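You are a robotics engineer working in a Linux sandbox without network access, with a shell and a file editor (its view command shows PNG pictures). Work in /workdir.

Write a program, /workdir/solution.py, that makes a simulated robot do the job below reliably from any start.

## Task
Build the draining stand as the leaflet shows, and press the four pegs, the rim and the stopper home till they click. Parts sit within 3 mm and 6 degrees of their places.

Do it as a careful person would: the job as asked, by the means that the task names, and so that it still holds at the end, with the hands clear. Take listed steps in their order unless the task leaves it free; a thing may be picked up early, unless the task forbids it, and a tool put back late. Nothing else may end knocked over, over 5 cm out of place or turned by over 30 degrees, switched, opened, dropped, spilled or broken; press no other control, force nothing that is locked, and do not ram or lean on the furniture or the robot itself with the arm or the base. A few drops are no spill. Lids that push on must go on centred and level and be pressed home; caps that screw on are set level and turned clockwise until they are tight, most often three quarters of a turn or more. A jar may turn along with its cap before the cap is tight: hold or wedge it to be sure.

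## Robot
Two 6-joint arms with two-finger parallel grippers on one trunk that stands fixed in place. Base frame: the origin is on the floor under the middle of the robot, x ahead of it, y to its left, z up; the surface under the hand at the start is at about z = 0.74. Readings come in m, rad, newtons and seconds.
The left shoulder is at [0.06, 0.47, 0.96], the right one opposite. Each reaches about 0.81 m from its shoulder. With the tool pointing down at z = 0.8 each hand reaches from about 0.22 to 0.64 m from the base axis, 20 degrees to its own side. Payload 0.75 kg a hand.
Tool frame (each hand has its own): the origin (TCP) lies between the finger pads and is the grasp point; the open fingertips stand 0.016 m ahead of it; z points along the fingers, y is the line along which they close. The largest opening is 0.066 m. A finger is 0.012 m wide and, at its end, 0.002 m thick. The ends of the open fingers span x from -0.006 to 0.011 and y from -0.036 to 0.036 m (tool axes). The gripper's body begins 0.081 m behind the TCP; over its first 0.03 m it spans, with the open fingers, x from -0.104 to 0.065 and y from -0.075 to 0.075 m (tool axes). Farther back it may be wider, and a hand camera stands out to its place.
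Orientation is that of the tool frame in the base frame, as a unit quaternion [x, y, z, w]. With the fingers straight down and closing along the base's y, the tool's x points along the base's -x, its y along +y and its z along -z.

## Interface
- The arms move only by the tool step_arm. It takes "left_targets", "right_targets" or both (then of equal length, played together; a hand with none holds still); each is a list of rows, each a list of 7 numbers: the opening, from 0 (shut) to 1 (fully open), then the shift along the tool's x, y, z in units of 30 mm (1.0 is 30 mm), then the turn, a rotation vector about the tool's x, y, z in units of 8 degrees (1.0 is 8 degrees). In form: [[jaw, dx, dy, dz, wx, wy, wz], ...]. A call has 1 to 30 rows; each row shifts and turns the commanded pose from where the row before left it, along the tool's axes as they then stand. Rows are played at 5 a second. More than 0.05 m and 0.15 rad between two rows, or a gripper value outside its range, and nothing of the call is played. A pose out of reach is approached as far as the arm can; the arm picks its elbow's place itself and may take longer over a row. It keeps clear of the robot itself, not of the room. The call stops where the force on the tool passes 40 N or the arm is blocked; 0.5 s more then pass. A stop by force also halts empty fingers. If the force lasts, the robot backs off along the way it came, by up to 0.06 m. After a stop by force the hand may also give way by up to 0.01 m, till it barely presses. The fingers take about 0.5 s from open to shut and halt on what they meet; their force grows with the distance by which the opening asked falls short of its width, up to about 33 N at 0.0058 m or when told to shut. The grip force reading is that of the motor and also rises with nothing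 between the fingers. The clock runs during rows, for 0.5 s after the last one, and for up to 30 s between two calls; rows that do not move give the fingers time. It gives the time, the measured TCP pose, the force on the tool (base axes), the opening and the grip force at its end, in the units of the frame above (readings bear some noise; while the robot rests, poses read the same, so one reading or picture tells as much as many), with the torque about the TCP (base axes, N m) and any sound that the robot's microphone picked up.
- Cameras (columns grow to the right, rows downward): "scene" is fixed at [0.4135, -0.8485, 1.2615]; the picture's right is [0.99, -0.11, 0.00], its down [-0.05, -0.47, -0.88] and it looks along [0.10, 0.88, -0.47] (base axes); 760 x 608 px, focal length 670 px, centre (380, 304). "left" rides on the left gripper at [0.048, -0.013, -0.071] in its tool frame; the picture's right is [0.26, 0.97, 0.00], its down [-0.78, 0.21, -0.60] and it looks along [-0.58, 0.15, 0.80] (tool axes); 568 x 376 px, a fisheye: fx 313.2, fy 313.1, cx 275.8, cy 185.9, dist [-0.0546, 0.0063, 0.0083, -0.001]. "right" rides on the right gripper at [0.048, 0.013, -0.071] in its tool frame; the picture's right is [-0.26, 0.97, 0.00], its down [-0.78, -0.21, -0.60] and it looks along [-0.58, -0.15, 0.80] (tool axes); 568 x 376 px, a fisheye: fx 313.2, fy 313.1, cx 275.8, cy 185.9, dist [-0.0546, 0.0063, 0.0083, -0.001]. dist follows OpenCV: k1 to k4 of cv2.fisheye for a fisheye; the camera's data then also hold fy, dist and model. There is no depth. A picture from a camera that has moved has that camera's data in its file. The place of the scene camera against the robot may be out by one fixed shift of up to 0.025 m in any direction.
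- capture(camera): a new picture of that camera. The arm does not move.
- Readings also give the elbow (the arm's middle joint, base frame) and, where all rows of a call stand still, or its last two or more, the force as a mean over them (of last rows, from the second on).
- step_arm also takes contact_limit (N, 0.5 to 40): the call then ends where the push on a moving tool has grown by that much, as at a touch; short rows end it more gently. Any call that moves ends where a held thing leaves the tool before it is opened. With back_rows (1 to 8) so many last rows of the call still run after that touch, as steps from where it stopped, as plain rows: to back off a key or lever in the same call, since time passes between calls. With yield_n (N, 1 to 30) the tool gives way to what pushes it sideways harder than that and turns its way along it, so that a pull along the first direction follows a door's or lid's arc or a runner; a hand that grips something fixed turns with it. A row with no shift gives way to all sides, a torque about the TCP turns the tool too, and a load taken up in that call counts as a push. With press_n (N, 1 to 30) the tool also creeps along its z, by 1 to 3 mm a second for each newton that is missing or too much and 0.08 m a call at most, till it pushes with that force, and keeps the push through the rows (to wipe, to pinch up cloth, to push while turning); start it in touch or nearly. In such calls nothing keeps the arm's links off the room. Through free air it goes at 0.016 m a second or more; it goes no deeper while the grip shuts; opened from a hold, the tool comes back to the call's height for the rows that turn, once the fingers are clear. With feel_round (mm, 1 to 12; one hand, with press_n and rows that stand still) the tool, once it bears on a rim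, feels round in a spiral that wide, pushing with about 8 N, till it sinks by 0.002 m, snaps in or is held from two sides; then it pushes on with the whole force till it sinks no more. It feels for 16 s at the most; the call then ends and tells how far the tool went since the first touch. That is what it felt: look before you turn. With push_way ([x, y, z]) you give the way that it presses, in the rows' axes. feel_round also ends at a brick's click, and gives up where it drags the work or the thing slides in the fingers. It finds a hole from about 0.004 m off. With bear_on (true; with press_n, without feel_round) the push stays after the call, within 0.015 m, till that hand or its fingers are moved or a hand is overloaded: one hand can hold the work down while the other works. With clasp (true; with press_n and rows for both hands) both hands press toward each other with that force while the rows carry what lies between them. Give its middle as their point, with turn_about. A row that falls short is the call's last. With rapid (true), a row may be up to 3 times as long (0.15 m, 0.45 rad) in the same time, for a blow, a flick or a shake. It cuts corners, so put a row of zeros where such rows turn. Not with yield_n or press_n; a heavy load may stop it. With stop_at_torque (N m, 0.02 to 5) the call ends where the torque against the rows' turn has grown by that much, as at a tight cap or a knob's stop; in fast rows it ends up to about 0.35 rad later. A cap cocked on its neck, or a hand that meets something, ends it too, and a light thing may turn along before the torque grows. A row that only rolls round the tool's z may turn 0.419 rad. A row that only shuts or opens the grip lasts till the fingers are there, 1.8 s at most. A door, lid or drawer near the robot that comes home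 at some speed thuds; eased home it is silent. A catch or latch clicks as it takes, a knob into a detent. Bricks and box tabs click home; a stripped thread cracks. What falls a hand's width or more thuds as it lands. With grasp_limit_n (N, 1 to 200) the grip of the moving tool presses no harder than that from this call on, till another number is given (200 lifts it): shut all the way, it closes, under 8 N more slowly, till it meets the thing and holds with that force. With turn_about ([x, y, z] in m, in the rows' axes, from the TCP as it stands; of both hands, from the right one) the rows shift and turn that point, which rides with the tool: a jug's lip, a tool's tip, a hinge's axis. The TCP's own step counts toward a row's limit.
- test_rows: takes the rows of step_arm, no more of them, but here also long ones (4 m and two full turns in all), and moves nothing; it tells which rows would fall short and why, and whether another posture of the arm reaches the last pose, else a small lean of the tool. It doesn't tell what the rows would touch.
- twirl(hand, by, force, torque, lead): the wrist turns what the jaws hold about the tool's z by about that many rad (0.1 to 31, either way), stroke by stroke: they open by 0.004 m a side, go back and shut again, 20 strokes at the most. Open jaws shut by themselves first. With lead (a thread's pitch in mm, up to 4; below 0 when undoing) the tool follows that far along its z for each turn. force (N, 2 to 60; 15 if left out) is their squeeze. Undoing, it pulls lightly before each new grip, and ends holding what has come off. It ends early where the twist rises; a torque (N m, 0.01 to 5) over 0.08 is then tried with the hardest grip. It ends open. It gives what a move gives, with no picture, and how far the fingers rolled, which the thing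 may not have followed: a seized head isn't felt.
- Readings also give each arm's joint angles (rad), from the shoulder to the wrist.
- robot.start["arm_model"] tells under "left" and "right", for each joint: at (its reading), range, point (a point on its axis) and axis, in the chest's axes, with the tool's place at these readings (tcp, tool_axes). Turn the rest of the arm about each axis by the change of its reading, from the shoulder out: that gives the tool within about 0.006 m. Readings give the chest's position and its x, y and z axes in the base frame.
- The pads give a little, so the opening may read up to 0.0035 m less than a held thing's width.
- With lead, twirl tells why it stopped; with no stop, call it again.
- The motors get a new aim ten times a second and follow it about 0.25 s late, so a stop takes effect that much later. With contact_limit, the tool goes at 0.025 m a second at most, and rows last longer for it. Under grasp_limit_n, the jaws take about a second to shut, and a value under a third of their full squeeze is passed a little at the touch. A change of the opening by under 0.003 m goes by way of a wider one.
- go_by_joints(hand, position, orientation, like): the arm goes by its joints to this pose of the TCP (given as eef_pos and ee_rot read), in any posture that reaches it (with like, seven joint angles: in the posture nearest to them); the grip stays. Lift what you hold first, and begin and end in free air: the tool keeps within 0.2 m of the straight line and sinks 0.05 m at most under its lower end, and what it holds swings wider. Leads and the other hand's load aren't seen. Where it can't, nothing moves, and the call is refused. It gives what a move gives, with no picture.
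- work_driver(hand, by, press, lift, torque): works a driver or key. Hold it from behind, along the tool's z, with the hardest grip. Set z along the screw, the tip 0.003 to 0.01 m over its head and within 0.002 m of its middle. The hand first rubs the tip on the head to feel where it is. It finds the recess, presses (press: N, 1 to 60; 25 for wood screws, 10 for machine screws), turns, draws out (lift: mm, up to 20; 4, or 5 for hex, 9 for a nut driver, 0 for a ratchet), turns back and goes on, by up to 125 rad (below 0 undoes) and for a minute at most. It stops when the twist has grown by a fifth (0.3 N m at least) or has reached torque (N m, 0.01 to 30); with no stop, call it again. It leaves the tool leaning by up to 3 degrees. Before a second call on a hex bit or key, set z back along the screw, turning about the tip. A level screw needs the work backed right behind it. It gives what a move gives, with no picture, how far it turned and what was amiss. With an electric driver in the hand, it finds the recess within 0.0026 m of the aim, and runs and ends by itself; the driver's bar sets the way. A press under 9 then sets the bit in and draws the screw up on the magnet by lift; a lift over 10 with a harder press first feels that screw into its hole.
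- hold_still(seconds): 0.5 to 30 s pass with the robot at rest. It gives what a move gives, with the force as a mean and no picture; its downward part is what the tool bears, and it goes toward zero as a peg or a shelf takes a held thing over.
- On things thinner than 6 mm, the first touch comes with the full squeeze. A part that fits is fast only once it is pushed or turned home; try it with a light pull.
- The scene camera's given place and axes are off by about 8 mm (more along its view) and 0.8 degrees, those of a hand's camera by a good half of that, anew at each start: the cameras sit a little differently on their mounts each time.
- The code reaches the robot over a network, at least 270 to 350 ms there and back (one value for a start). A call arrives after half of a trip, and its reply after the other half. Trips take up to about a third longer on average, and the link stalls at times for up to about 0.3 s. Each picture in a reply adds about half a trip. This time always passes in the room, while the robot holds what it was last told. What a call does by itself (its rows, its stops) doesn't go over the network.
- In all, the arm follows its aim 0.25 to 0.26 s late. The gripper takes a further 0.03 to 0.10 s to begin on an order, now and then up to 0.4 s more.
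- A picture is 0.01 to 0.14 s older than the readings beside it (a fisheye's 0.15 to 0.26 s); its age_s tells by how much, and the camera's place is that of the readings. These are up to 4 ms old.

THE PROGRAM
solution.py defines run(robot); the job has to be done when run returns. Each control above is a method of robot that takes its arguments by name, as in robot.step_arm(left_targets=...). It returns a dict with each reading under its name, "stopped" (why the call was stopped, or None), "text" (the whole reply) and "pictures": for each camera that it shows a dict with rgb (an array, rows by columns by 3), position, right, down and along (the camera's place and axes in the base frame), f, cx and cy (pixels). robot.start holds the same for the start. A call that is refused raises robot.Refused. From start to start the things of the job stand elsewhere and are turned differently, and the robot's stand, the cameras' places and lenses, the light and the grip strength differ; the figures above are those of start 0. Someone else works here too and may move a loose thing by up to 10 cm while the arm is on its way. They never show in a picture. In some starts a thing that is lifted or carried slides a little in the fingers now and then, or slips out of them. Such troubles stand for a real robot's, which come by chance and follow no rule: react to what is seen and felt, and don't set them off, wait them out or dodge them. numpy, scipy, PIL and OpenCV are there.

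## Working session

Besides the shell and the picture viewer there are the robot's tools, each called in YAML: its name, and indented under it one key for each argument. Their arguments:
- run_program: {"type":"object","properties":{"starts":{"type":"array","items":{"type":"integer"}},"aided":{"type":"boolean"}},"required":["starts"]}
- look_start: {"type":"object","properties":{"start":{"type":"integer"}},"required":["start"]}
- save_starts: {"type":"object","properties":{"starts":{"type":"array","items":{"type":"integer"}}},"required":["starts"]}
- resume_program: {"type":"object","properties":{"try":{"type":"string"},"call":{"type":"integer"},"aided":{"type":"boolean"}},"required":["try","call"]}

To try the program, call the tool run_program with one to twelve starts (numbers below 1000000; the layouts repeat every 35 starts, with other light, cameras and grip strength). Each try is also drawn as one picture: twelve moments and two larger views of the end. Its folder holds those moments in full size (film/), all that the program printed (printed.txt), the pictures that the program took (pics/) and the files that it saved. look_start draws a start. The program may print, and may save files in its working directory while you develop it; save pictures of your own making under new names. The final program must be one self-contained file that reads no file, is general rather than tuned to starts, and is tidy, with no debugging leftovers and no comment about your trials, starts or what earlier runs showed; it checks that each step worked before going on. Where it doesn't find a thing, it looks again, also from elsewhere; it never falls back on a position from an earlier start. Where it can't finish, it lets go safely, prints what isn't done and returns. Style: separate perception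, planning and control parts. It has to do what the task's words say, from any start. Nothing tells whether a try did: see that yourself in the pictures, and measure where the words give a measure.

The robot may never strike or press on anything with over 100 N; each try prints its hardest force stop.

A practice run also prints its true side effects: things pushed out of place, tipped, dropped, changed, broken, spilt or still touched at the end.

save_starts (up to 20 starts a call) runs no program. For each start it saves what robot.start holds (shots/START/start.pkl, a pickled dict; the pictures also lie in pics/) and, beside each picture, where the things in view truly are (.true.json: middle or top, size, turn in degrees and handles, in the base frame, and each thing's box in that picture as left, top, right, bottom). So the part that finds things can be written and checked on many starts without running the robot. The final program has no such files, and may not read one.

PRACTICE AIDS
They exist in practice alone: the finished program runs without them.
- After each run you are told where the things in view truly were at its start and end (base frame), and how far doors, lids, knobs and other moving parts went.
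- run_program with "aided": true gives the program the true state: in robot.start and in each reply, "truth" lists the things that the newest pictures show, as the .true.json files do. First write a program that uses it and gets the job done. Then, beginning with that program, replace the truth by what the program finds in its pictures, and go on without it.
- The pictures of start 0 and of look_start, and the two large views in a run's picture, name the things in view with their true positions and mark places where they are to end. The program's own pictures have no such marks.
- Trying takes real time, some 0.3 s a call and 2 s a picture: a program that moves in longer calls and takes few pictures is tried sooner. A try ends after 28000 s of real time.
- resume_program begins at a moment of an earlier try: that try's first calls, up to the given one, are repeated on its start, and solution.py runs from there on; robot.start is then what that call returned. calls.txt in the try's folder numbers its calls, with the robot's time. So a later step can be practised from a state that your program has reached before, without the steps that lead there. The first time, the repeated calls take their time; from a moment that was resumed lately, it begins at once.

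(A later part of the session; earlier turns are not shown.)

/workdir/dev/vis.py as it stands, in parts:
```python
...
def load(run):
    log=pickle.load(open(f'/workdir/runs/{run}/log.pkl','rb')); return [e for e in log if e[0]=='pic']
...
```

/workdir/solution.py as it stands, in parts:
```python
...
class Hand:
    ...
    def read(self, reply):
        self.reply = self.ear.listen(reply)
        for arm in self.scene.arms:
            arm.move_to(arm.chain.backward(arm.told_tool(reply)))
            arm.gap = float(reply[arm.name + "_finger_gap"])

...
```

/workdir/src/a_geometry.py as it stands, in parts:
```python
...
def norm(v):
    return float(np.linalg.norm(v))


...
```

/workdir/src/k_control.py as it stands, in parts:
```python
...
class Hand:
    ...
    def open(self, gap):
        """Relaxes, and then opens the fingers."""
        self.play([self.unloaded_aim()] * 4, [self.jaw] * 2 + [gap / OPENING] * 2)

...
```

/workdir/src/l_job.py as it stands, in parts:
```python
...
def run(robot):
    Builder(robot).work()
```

View /tmp/end4.png

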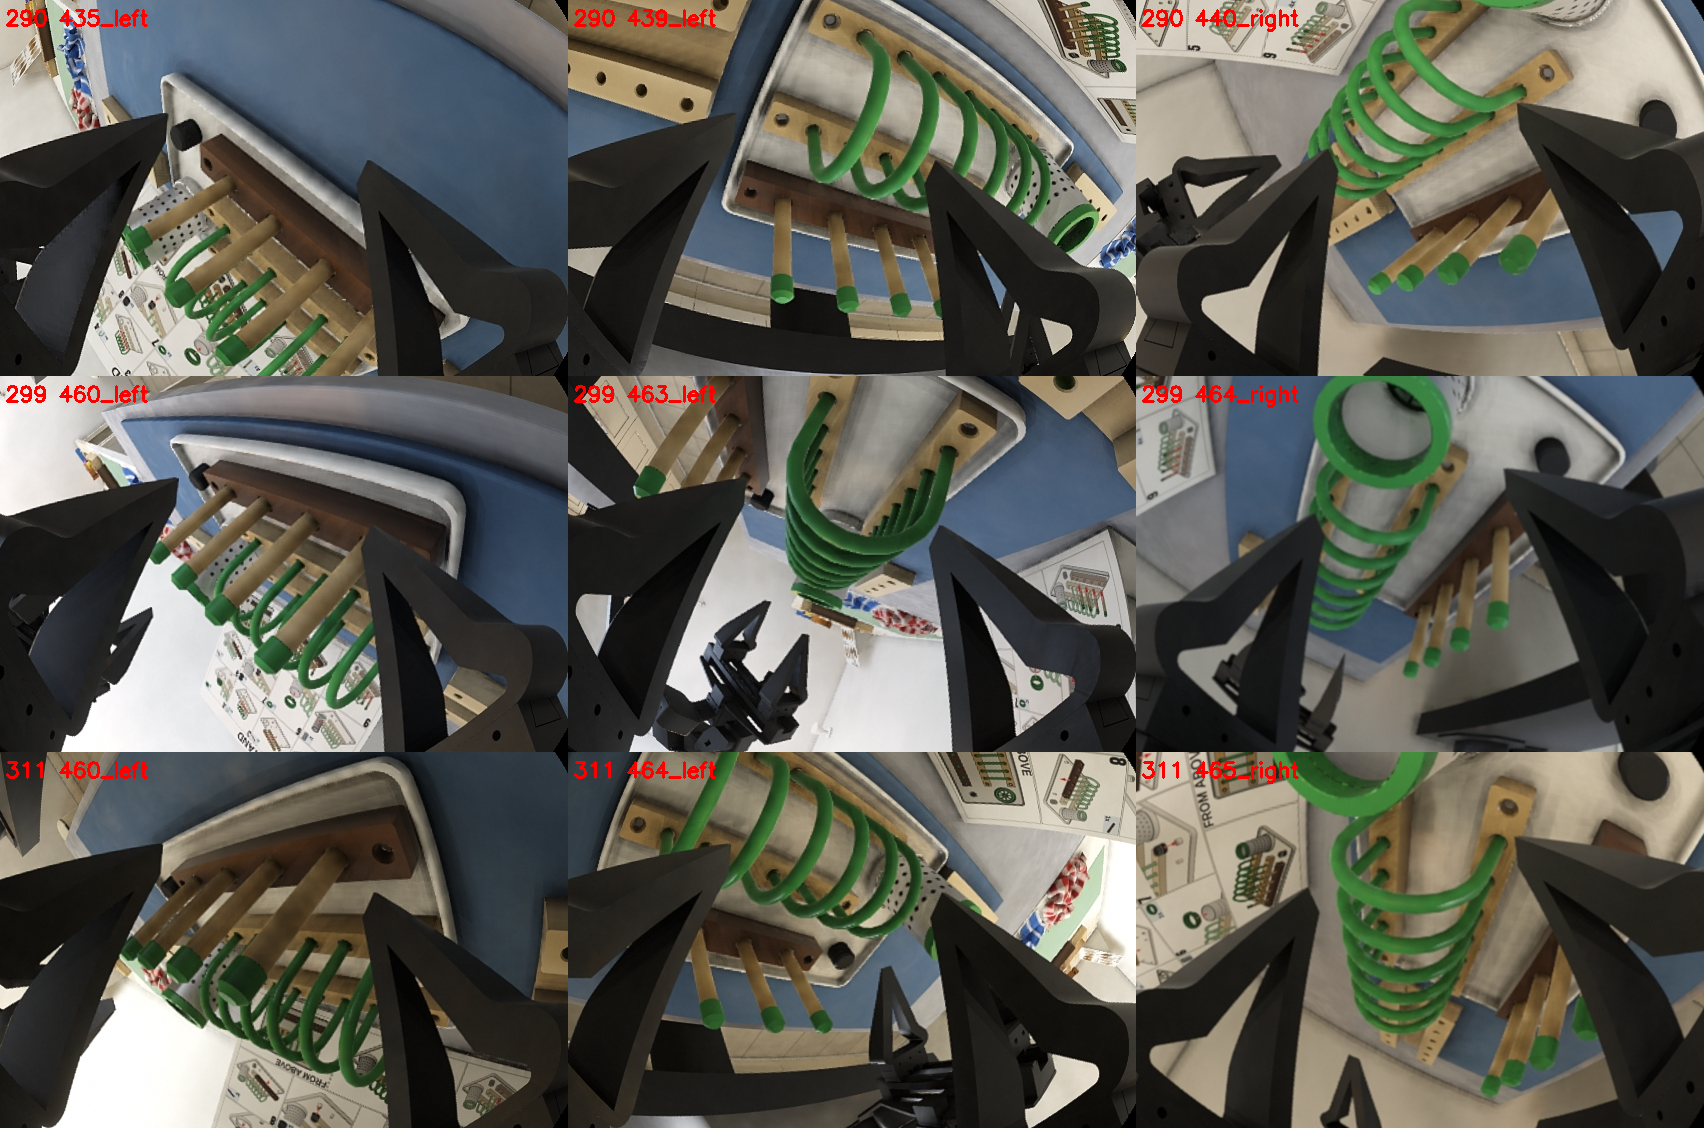

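View /tmp/grid_a.png

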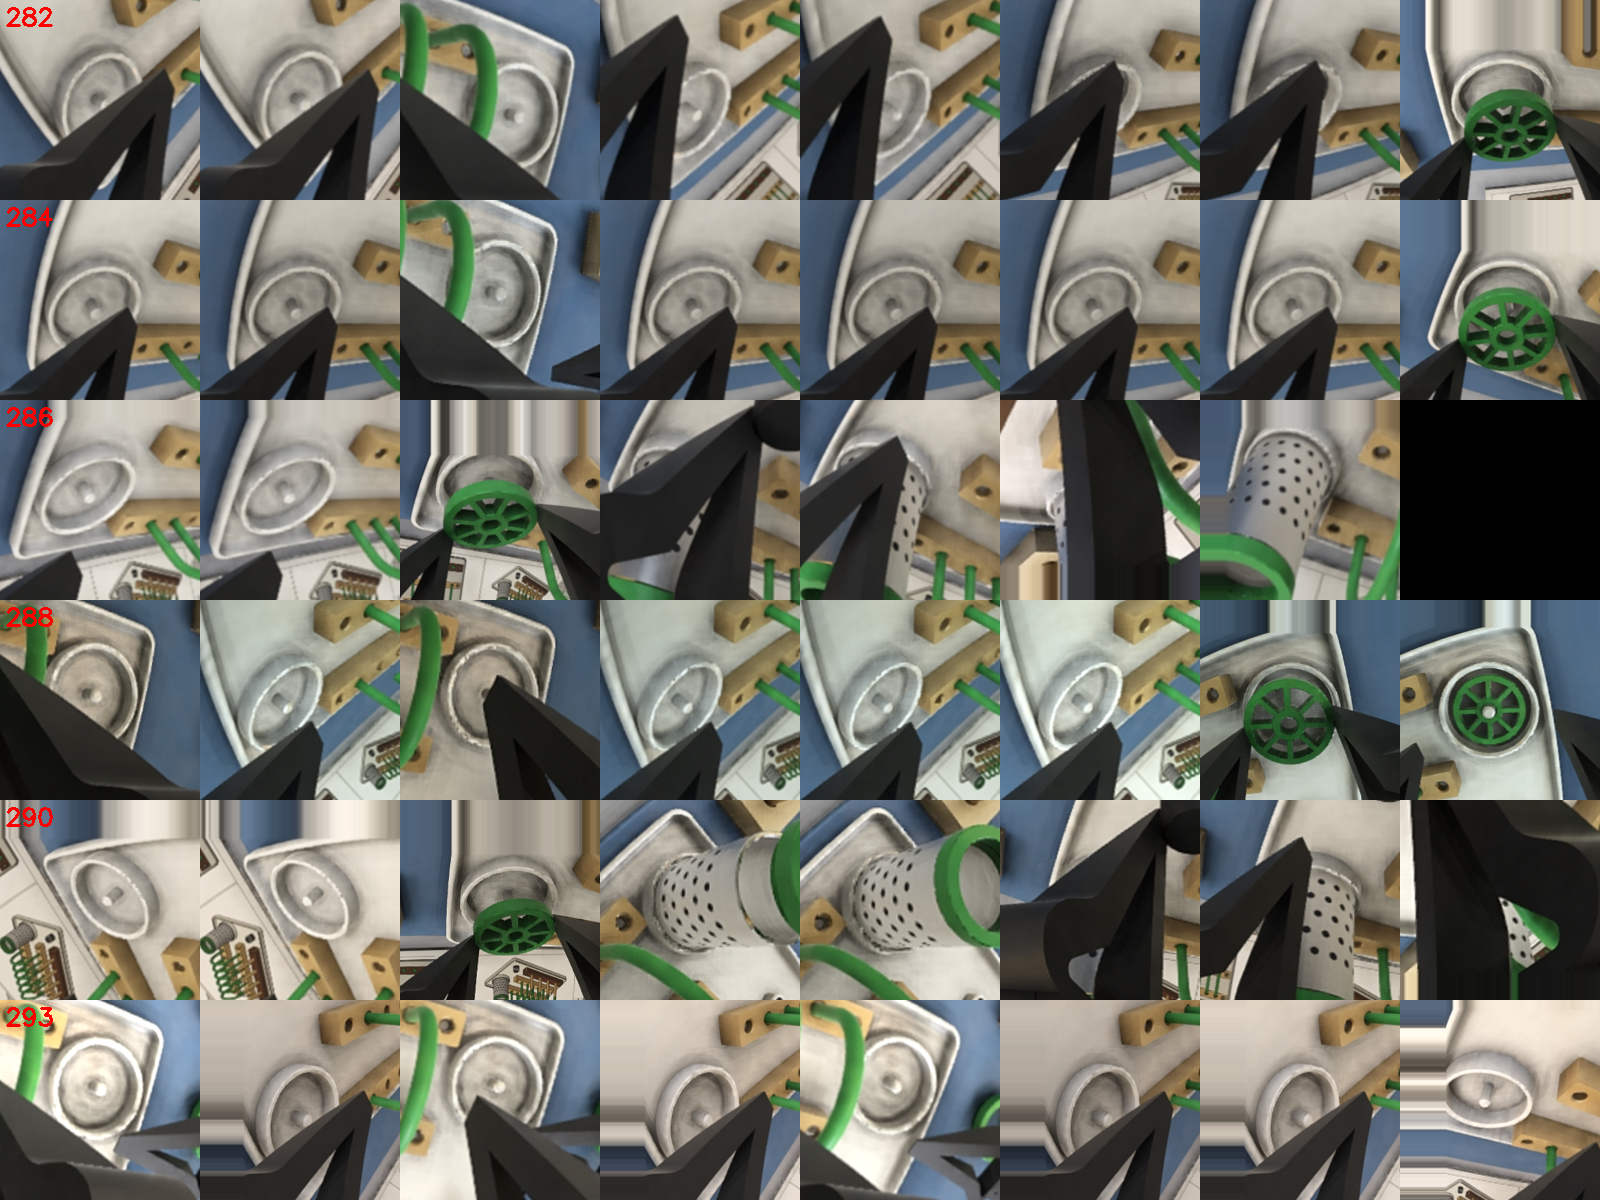

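View /tmp/grid_b.png

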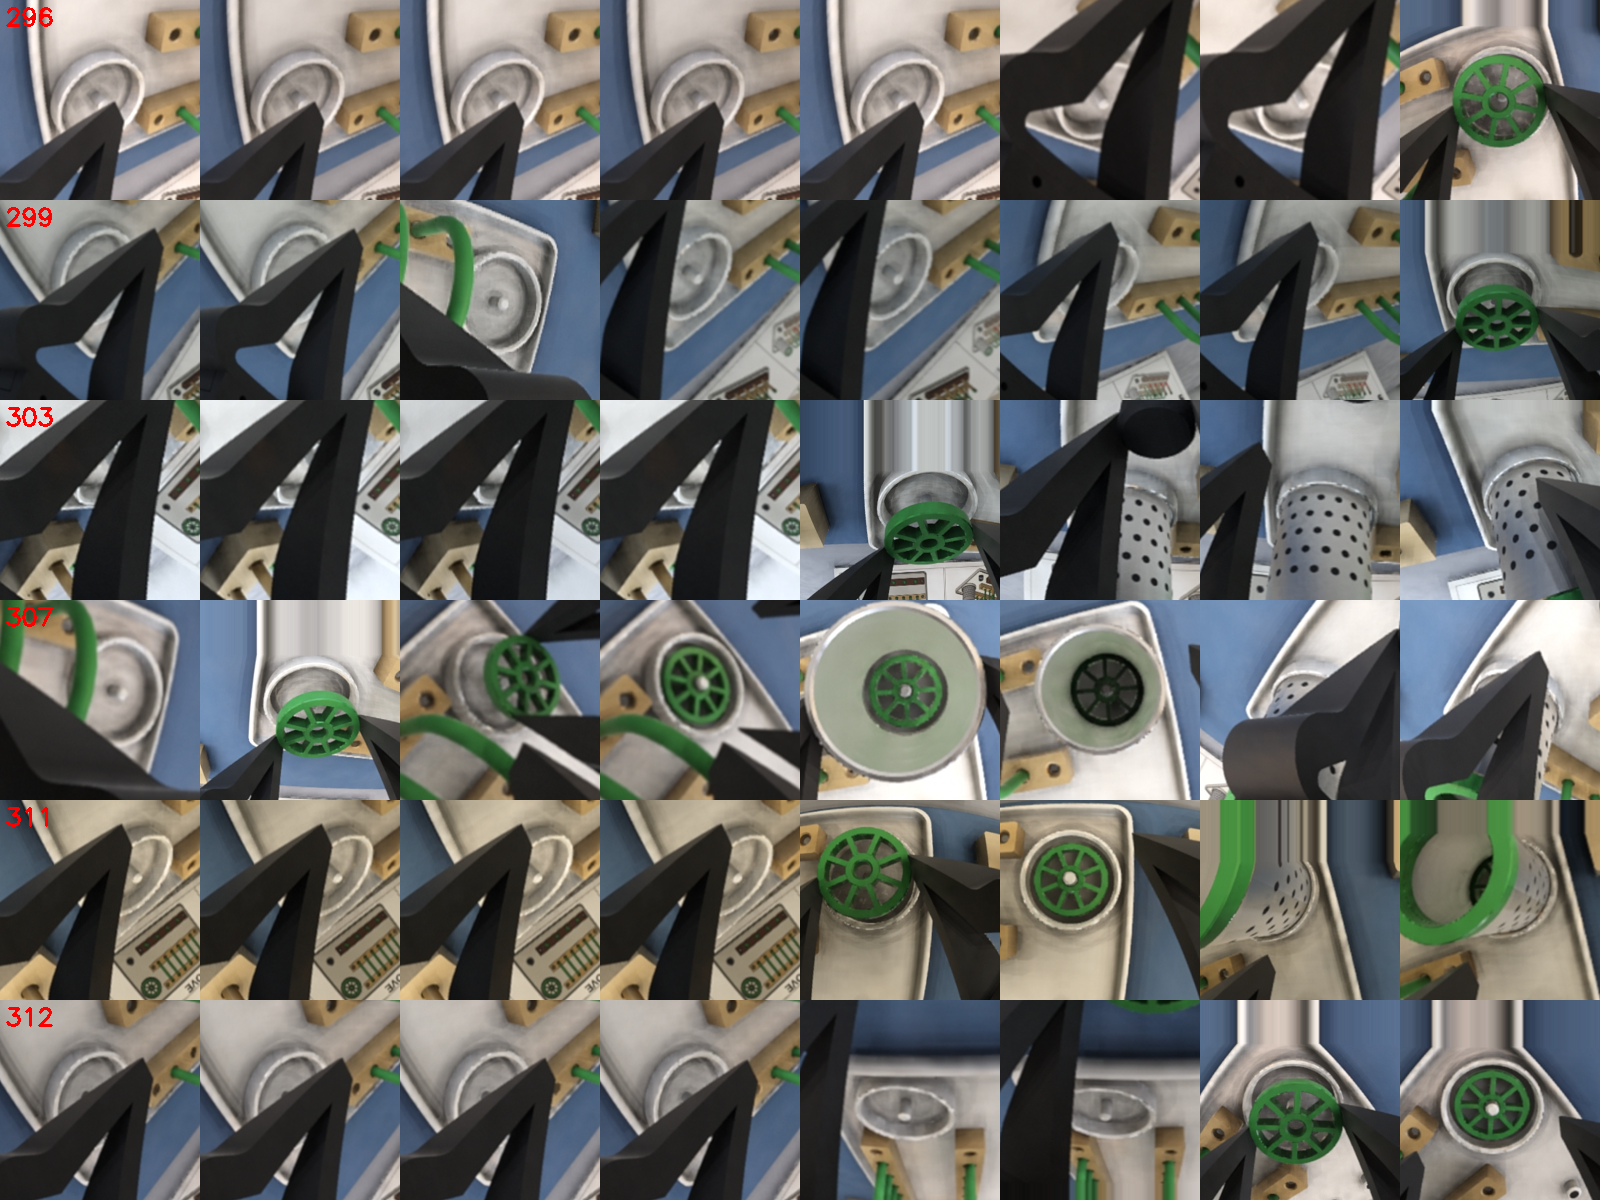

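```bash
cd /workdir && cat > dev/end_sheet4.py <<'E'
import cv2,glob,sys,json,numpy as np
cups={282:(.530,-.083),284:(.526,-.084),290:(.524,.007),293:(.473,-.066),296:(.528,-.083),299:(.528,-.080),303:(.565,-.077)}
rows=[]
for s,(x,y) in cups.items():
    fs=sorted(glob.glob(f'/workdir/runs/027_start{s}/pics/*_right.png')); near=[]
    for k,f in enumerate(fs):
        c=json.load(open(f[:-3]+'json'))
        if np.linalg.norm(np.array(c['position'])[:2]-(x,y))<0.13 and c['position'][2]<0.91:
            im=cv2.imread(f).astype(int)[60:200,200:400]; 
            if np.mean((im[...,1]>im[...,2]+20)&(im[...,1]>im[...,0]+10))>0.13: near.append(k)
    k=near[0] if near else 0
    allf=sorted(glob.glob(f'/workdir/runs/027_start{s}/pics/*_[lr]*.png')); i=allf.index(fs[k])
    ims=[]
    for f in allf[i:i+5]:
        im=cv2.resize(cv2.imread(f),None,fx=.62,fy=.62); cv2.putText(im,f'{s} '+f.split('/')[-1][:-4],(5,20),0,0.6,(0,0,255),2); ims.append(im)
    rows.append(np.hstack(ims))
cv2.imwrite('/tmp/grid_c.png',np.vstack(rows))
E
python dev/end_sheet4.py; for s in 282 286 303 307 312; do echo == $s; grep -v "step_arm$\|capture$" runs/027_start$s/calls.txt | head -8 | cut -c1-200; done
```

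```text
== 282
== 286
== 303
== 307
== 312
```

View /tmp/grid_c.png

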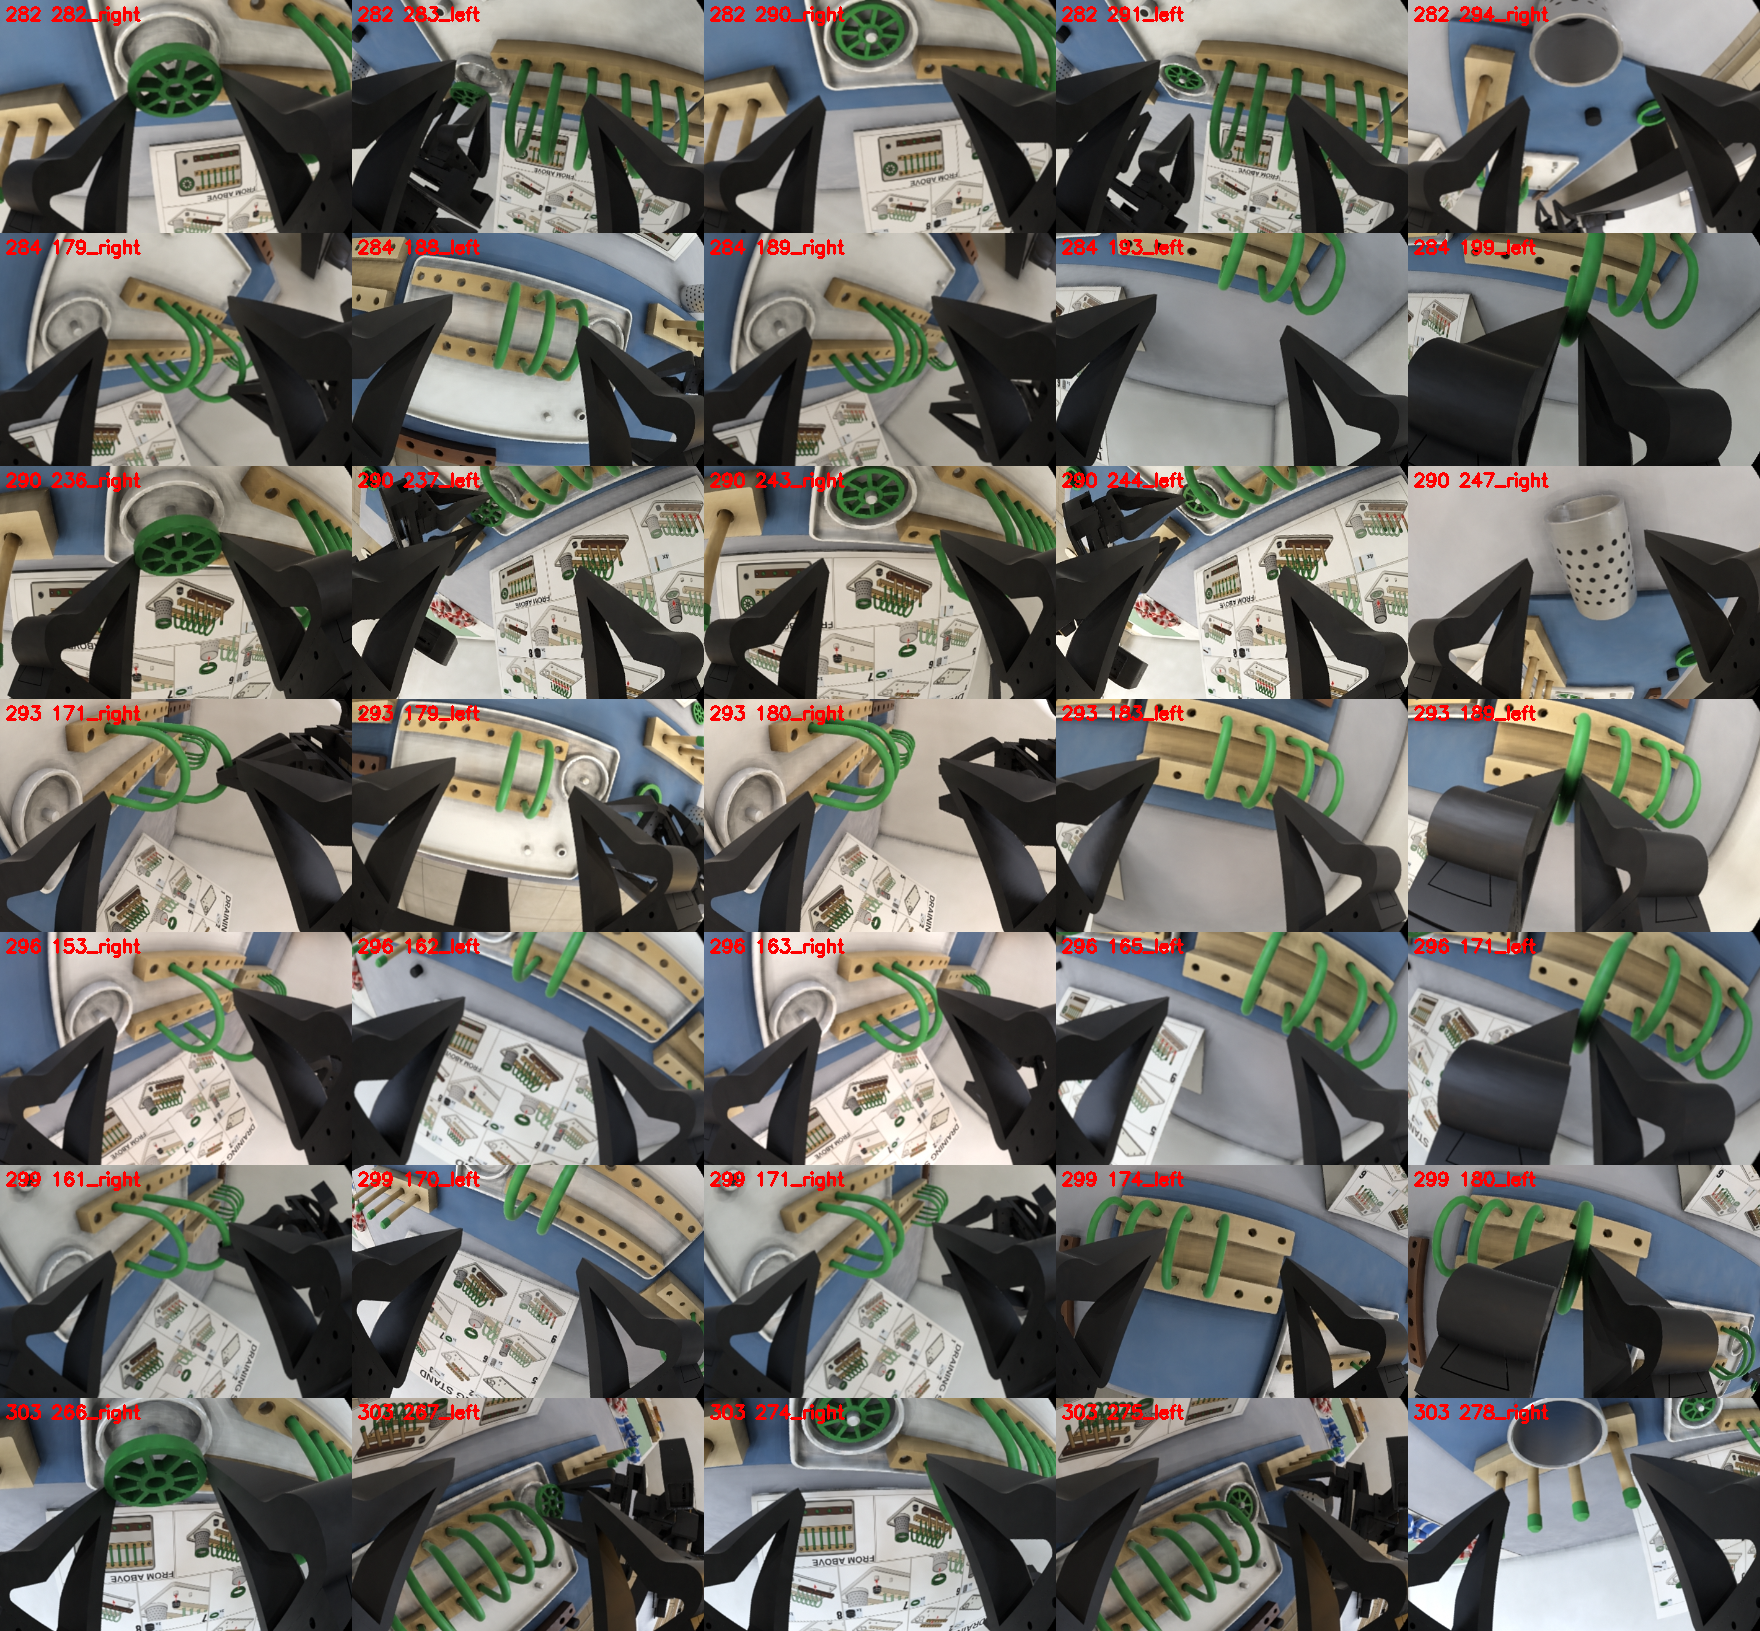

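```bash
cd /workdir && cat > dev/strip.py <<'E'
import cv2,glob,sys,numpy as np
out=sys.argv[1]; ims=[]
for spec in sys.argv[2:]:
    run,a,b,*cam=spec.split(':')
    for f in sorted(glob.glob(f'/workdir/runs/{run}/pics/*_{cam[0] if cam else "[lr]"}*.png')):
        n=int(f.split('/')[-1][:3])
        if int(a)<=n<=int(b):
            im=cv2.resize(cv2.imread(f),None,fx=.44,fy=.44,interpolation=cv2.INTER_AREA); cv2.putText(im,run[-3:]+' '+f.split('/')[-1][:-4],(3,15),0,0.5,(0,0,255),2); ims.append(im)
ims+=[0*ims[0]]*(-len(ims)%7)
cv2.imwrite(out,np.vstack([np.hstack(ims[k:k+7]) for k in range(0,len(ims),7)])); print(len(ims))
E
python dev/strip.py /tmp/s1.png 027_start284:250:285:r 027_start293:262:305:r 027_start296:235:280:r 027_start299:255:295:r; python dev/strip.py /tmp/s2.png 027_start286:325:425; python dev/strip.py /tmp/s3.png 027_start312:340:405
```

```text
35
35
21
```

View /tmp/s1.png

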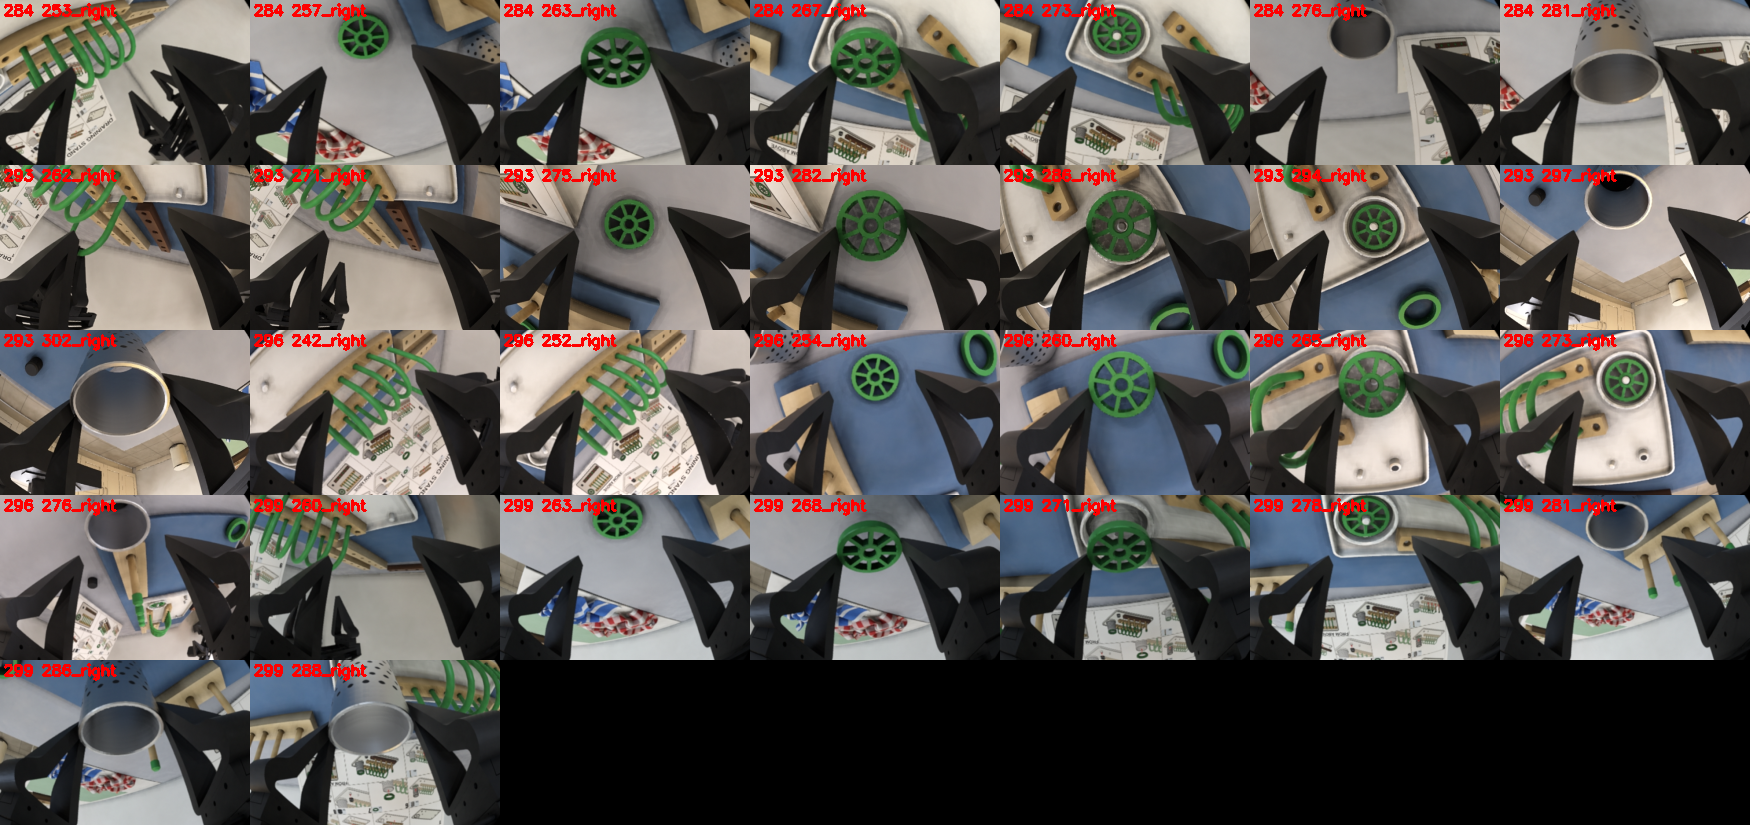

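View /tmp/s2.png

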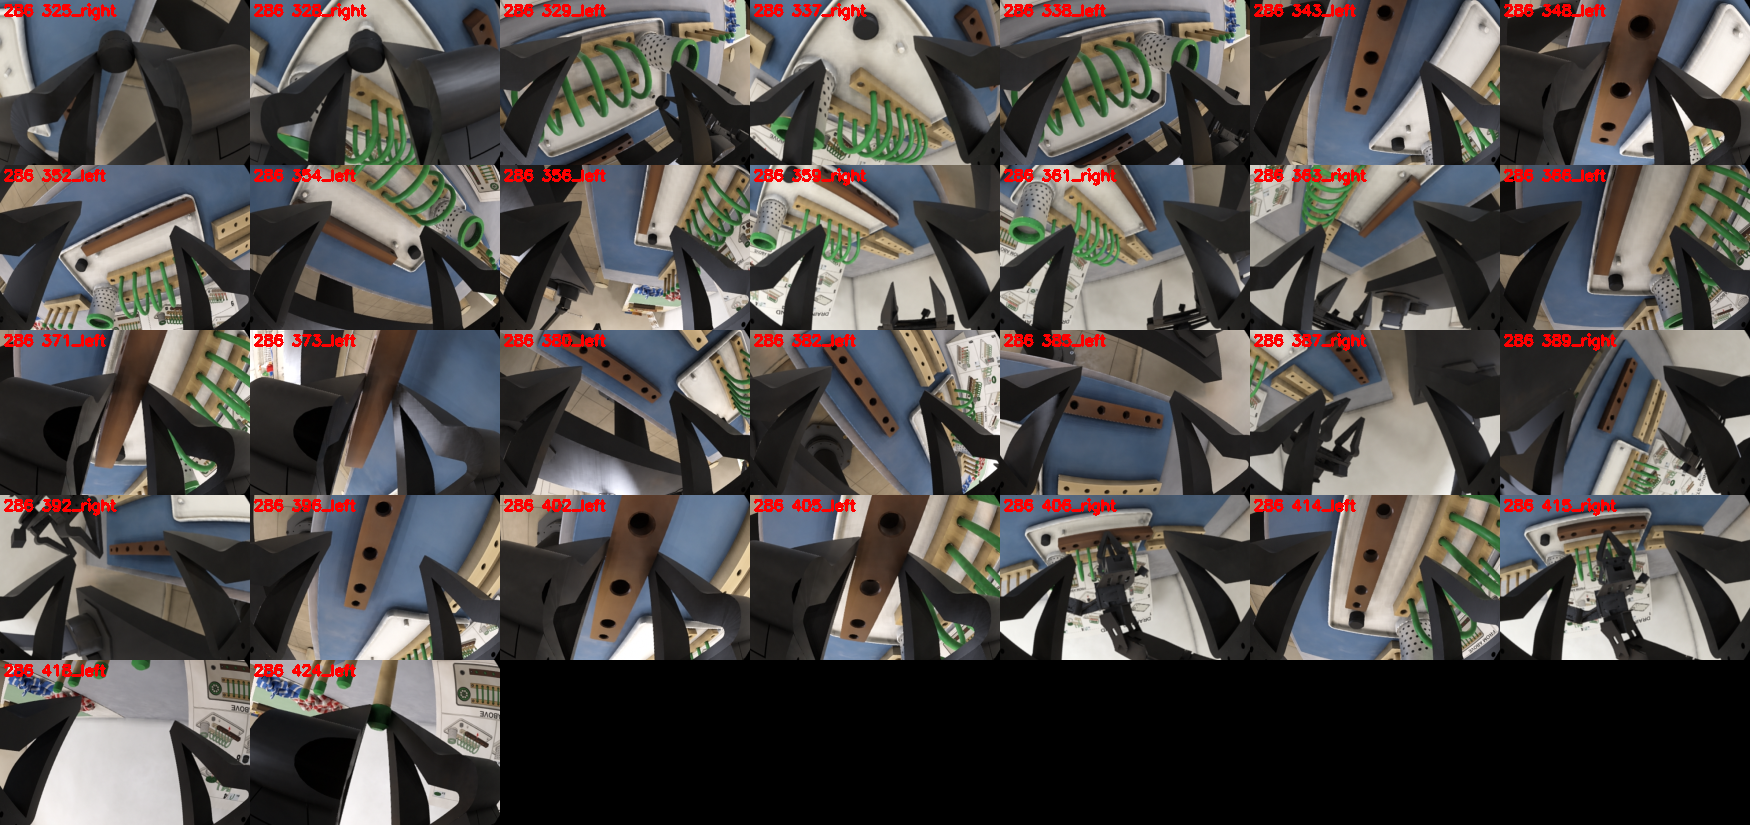

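View /tmp/s3.png

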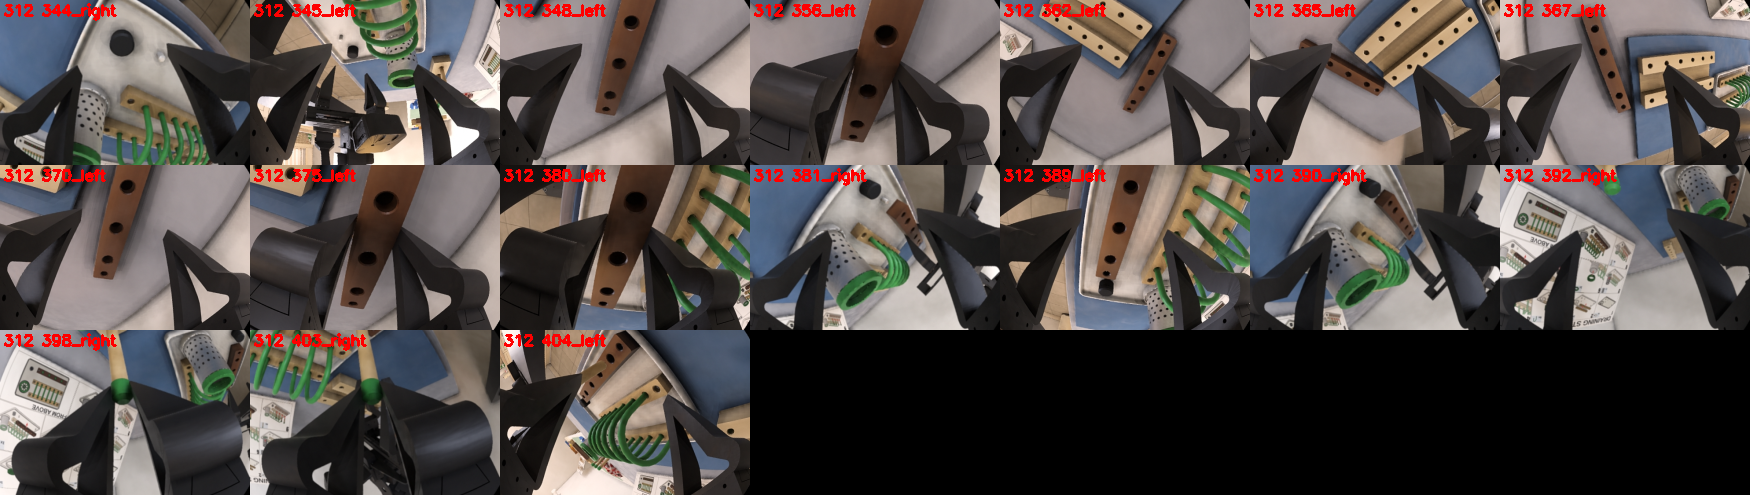

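```bash
cd /workdir && cat > dev/lint.py <<'E'
import ast,re,collections,tokenize,io
src=open('/workdir/solution.py').read(); tree=ast.parse(src)
loads=collections.Counter()
for n in ast.walk(tree):
    if isinstance(n,ast.Name) and isinstance(n.ctx,ast.Load): loads[n.id]+=1
    if isinstance(n,ast.Attribute) and isinstance(n.ctx,ast.Load): loads['.'+n.attr]+=1
for n in tree.body:
    names=[n.name] if isinstance(n,(ast.FunctionDef,ast.ClassDef)) else [x.id for x in ast.walk(n) if isinstance(x,ast.Name) and isinstance(x.ctx,ast.Store)] if isinstance(n,ast.Assign) else [a.asname or a.name for a in n.names] if isinstance(n,(ast.Import,ast.ImportFrom)) else []
    for x in names:
        if not loads[x]: print('unused global',x,n.lineno)
defs=collections.Counter(n.name for n in tree.body if isinstance(n,(ast.FunctionDef,ast.ClassDef)))
print('dupes',[k for k,v in defs.items() if v>1])
for c in ast.walk(tree):
    if isinstance(c,ast.ClassDef):
        for m in c.body:
            if isinstance(m,ast.FunctionDef) and not m.name.startswith('__') and not loads['.'+m.name]: print('unused method',c.name,m.name,m.lineno)
            if isinstance(m,ast.AnnAssign) and not loads['.'+m.target.id]: print('unused field',c.name,m.target.id,m.lineno)
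    if isinstance(c,ast.Attribute) and isinstance(c.ctx,ast.Store) and not loads['.'+c.attr]: print('unused attr',c.attr,c.lineno)
    if isinstance(c,ast.FunctionDef):
        L={x.id for x in ast.walk(c) if isinstance(x,ast.Name) and isinstance(x.ctx,ast.Load)}
        S={x.id for x in ast.walk(c) if isinstance(x,ast.Name) and isinstance(x.ctx,ast.Store)}|{a.arg for a in c.args.args}
        u=S-L-{'_','self'}
        if u: print('unused local',c.name,c.lineno,u)
for t in tokenize.generate_tokens(io.StringIO(src).readline):
    if t.type==tokenize.COMMENT and '====' not in t.string: print(t.start[0],t.string[:150])
E
python dev/lint.py; grep -n "print(" solution.py; grep -n -i "trial\|earlier\|layout\|debug\|todo" solution.py | cut -c1-170
```

```text
unused global run 3445
dupes []
unused local edges 676 {'eye'}
unused local lift 3020 {'seen'}
unused local inspect 3374 {'attempt'}
unused local finish 3418 {'attempt'}
13 # Geometry. Poses are 4 x 4 matrices in the base frame; lengths are in m, angles in rad.
134 # Shapes: the edges that a thing shows to a camera, and the room that it takes up.
135 # Their constructors take millimetres.
140 # An outline parts a colour from any other, a crease a bright face from a darker one,
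141 # a spot is the crease round one of the sleeve's perforations, and a seam is any change of shade.
425 # The kit and the gripper, in millimetres.
561 # how it may lie on a level surface, the handiest way first
563 # further ones, for when it does not stand upright
564 # mm from where it first meets its seat to where it is home
566 # the points that have to meet the seat
567 # mm above its seat at which the fingers have no more room and let go
568 # a tilt from which it falls upright, if it cannot be turned back otherwise
614 # The leaflet's easel, from the middle of its front edge: the sheet's half width and lean, and its room with some to spare.
618 # In the mat's frame: the wall, the side table and the table's front edge.
622 # How the kit is laid out: roughly where the mat lies, the base and the holders on the mat, the hoops and pegs in their holders.
629 # Where the parts belong, in the frame of the base.
650 # the middle of the fingertips' pads in the tool's frame
691 # Perception, part 1: pictures, colours and edges.
843 # Perception, part 2: laying a shape over a picture until its edges fit.
846 # px, of one edge sample
847 # px by which blur may swell or shrink a whole outline
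891 # the gradient that the edges still have against the prior
892 # the share of the thing's edges that show
893 # the number of edge samples that show
894 # the number of those that were found in their places
895 # the distance from the prior, in standard deviations
896 # above zero where its holes and creases are borne out, below where they are missing
1019 # The kinematics of an arm.
1082 # Perception, part 3: one Kalman filter over the errors of both arms and the poses of all things.
1085 # what no single picture can tell better
1086 # rad: joint errors that the arm model misses
1087 # rad of travel over which they change
1252 # whether it has ever been found lying
1361 # while a search is on, things may stand anywhere
1362 # poses of the tool at which a grip has not worked
1363 # what stands round the kit, as shapes with their poses
1545 # Perception, part 4: finding the kit with arms that are not yet calibrated, and finding loose things.
1614 # Each round through the views starts from a share of the first doubt, and trusts a single fit more than the last round did.
1670 # the table top round the middle of the mat: x from, to, y from, to
1672 # the sleeve with its inside, whose dark is no thing
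1931 # Planning, part 1: room to move, and ways through it.
1934 # clearances are not told beyond this
1935 # kept on the way, save near its ends
1936 # will do where it spares a long detour
1937 # from the shoulder to the wrist
1943 # The forearm is flat near the wrist: balls at shares of the way to the elbow, and so far to the side along the wrist's axis.
2120 # Planning, part 2: where to look from.
2179 # Planning, part 3: how to grip a thing so that it can be both picked up and put in its place.
2363 # Planning, part 4: where the base should stand for a step, and where things can be put aside.
2367 # kept free round a thing that is to be picked up
2529 # Planning, part 5: the steps of the leaflet.
2546 # how often the part has been pushed with all the force that is used
2644 # Control, part 1: moving a soft arm with friction to where it is truly wanted.
2647 # N m per rad
2648 # of the motors' aim
2649 # the units of a row
2857 # Control, part 2: both hands and their cameras together.
2860 # Where the camera looks from and to in the survey, for the left hand; the right one mirrors it.
2971 # Control, part 3: handling the parts.
2974 # N, one after the other until a part clicks
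3194 # The job.
3204 # the steps for which the base's place was last looked into, and that place
1710:def footprint(shape, rotation):
1728:        prints = [footprint(kind.shape, turn(EZ * yaw) @ rest) for yaw in yaws]
3404:                print(f"Setback: {setback}.")
3438:            print("Pressed home, but not heard to click:", ", ".join(silent))
3440:            print("Not done:", ", ".join(left) or "the whole stand")
3442:            print("The stand is built.")
1856:def trial(scene, thing, place, covariance, views):
1880:        fitted, agreement, found = trial(scene, thing, place, covariance, chosen)
2435:def seat_effort(scene, arm, step, earlier, shifts):
2436:    """How awkward a step is at best after each of some shifts of the base, with only the stand and some earlier steps' parts in the way."""
2441:        room.obstacles = [(thing.shape, thing.pose) for thing in scene.stand()] + [(other.part.shape, other.place) for other in earlier]
2930:    def scan(self, middle, earlier):
2931:        """Views of the table round a point, from other sides than some earlier views."""
2936:                beside = [view.picture.pose[:3, 3] for view in earlier + views]
```

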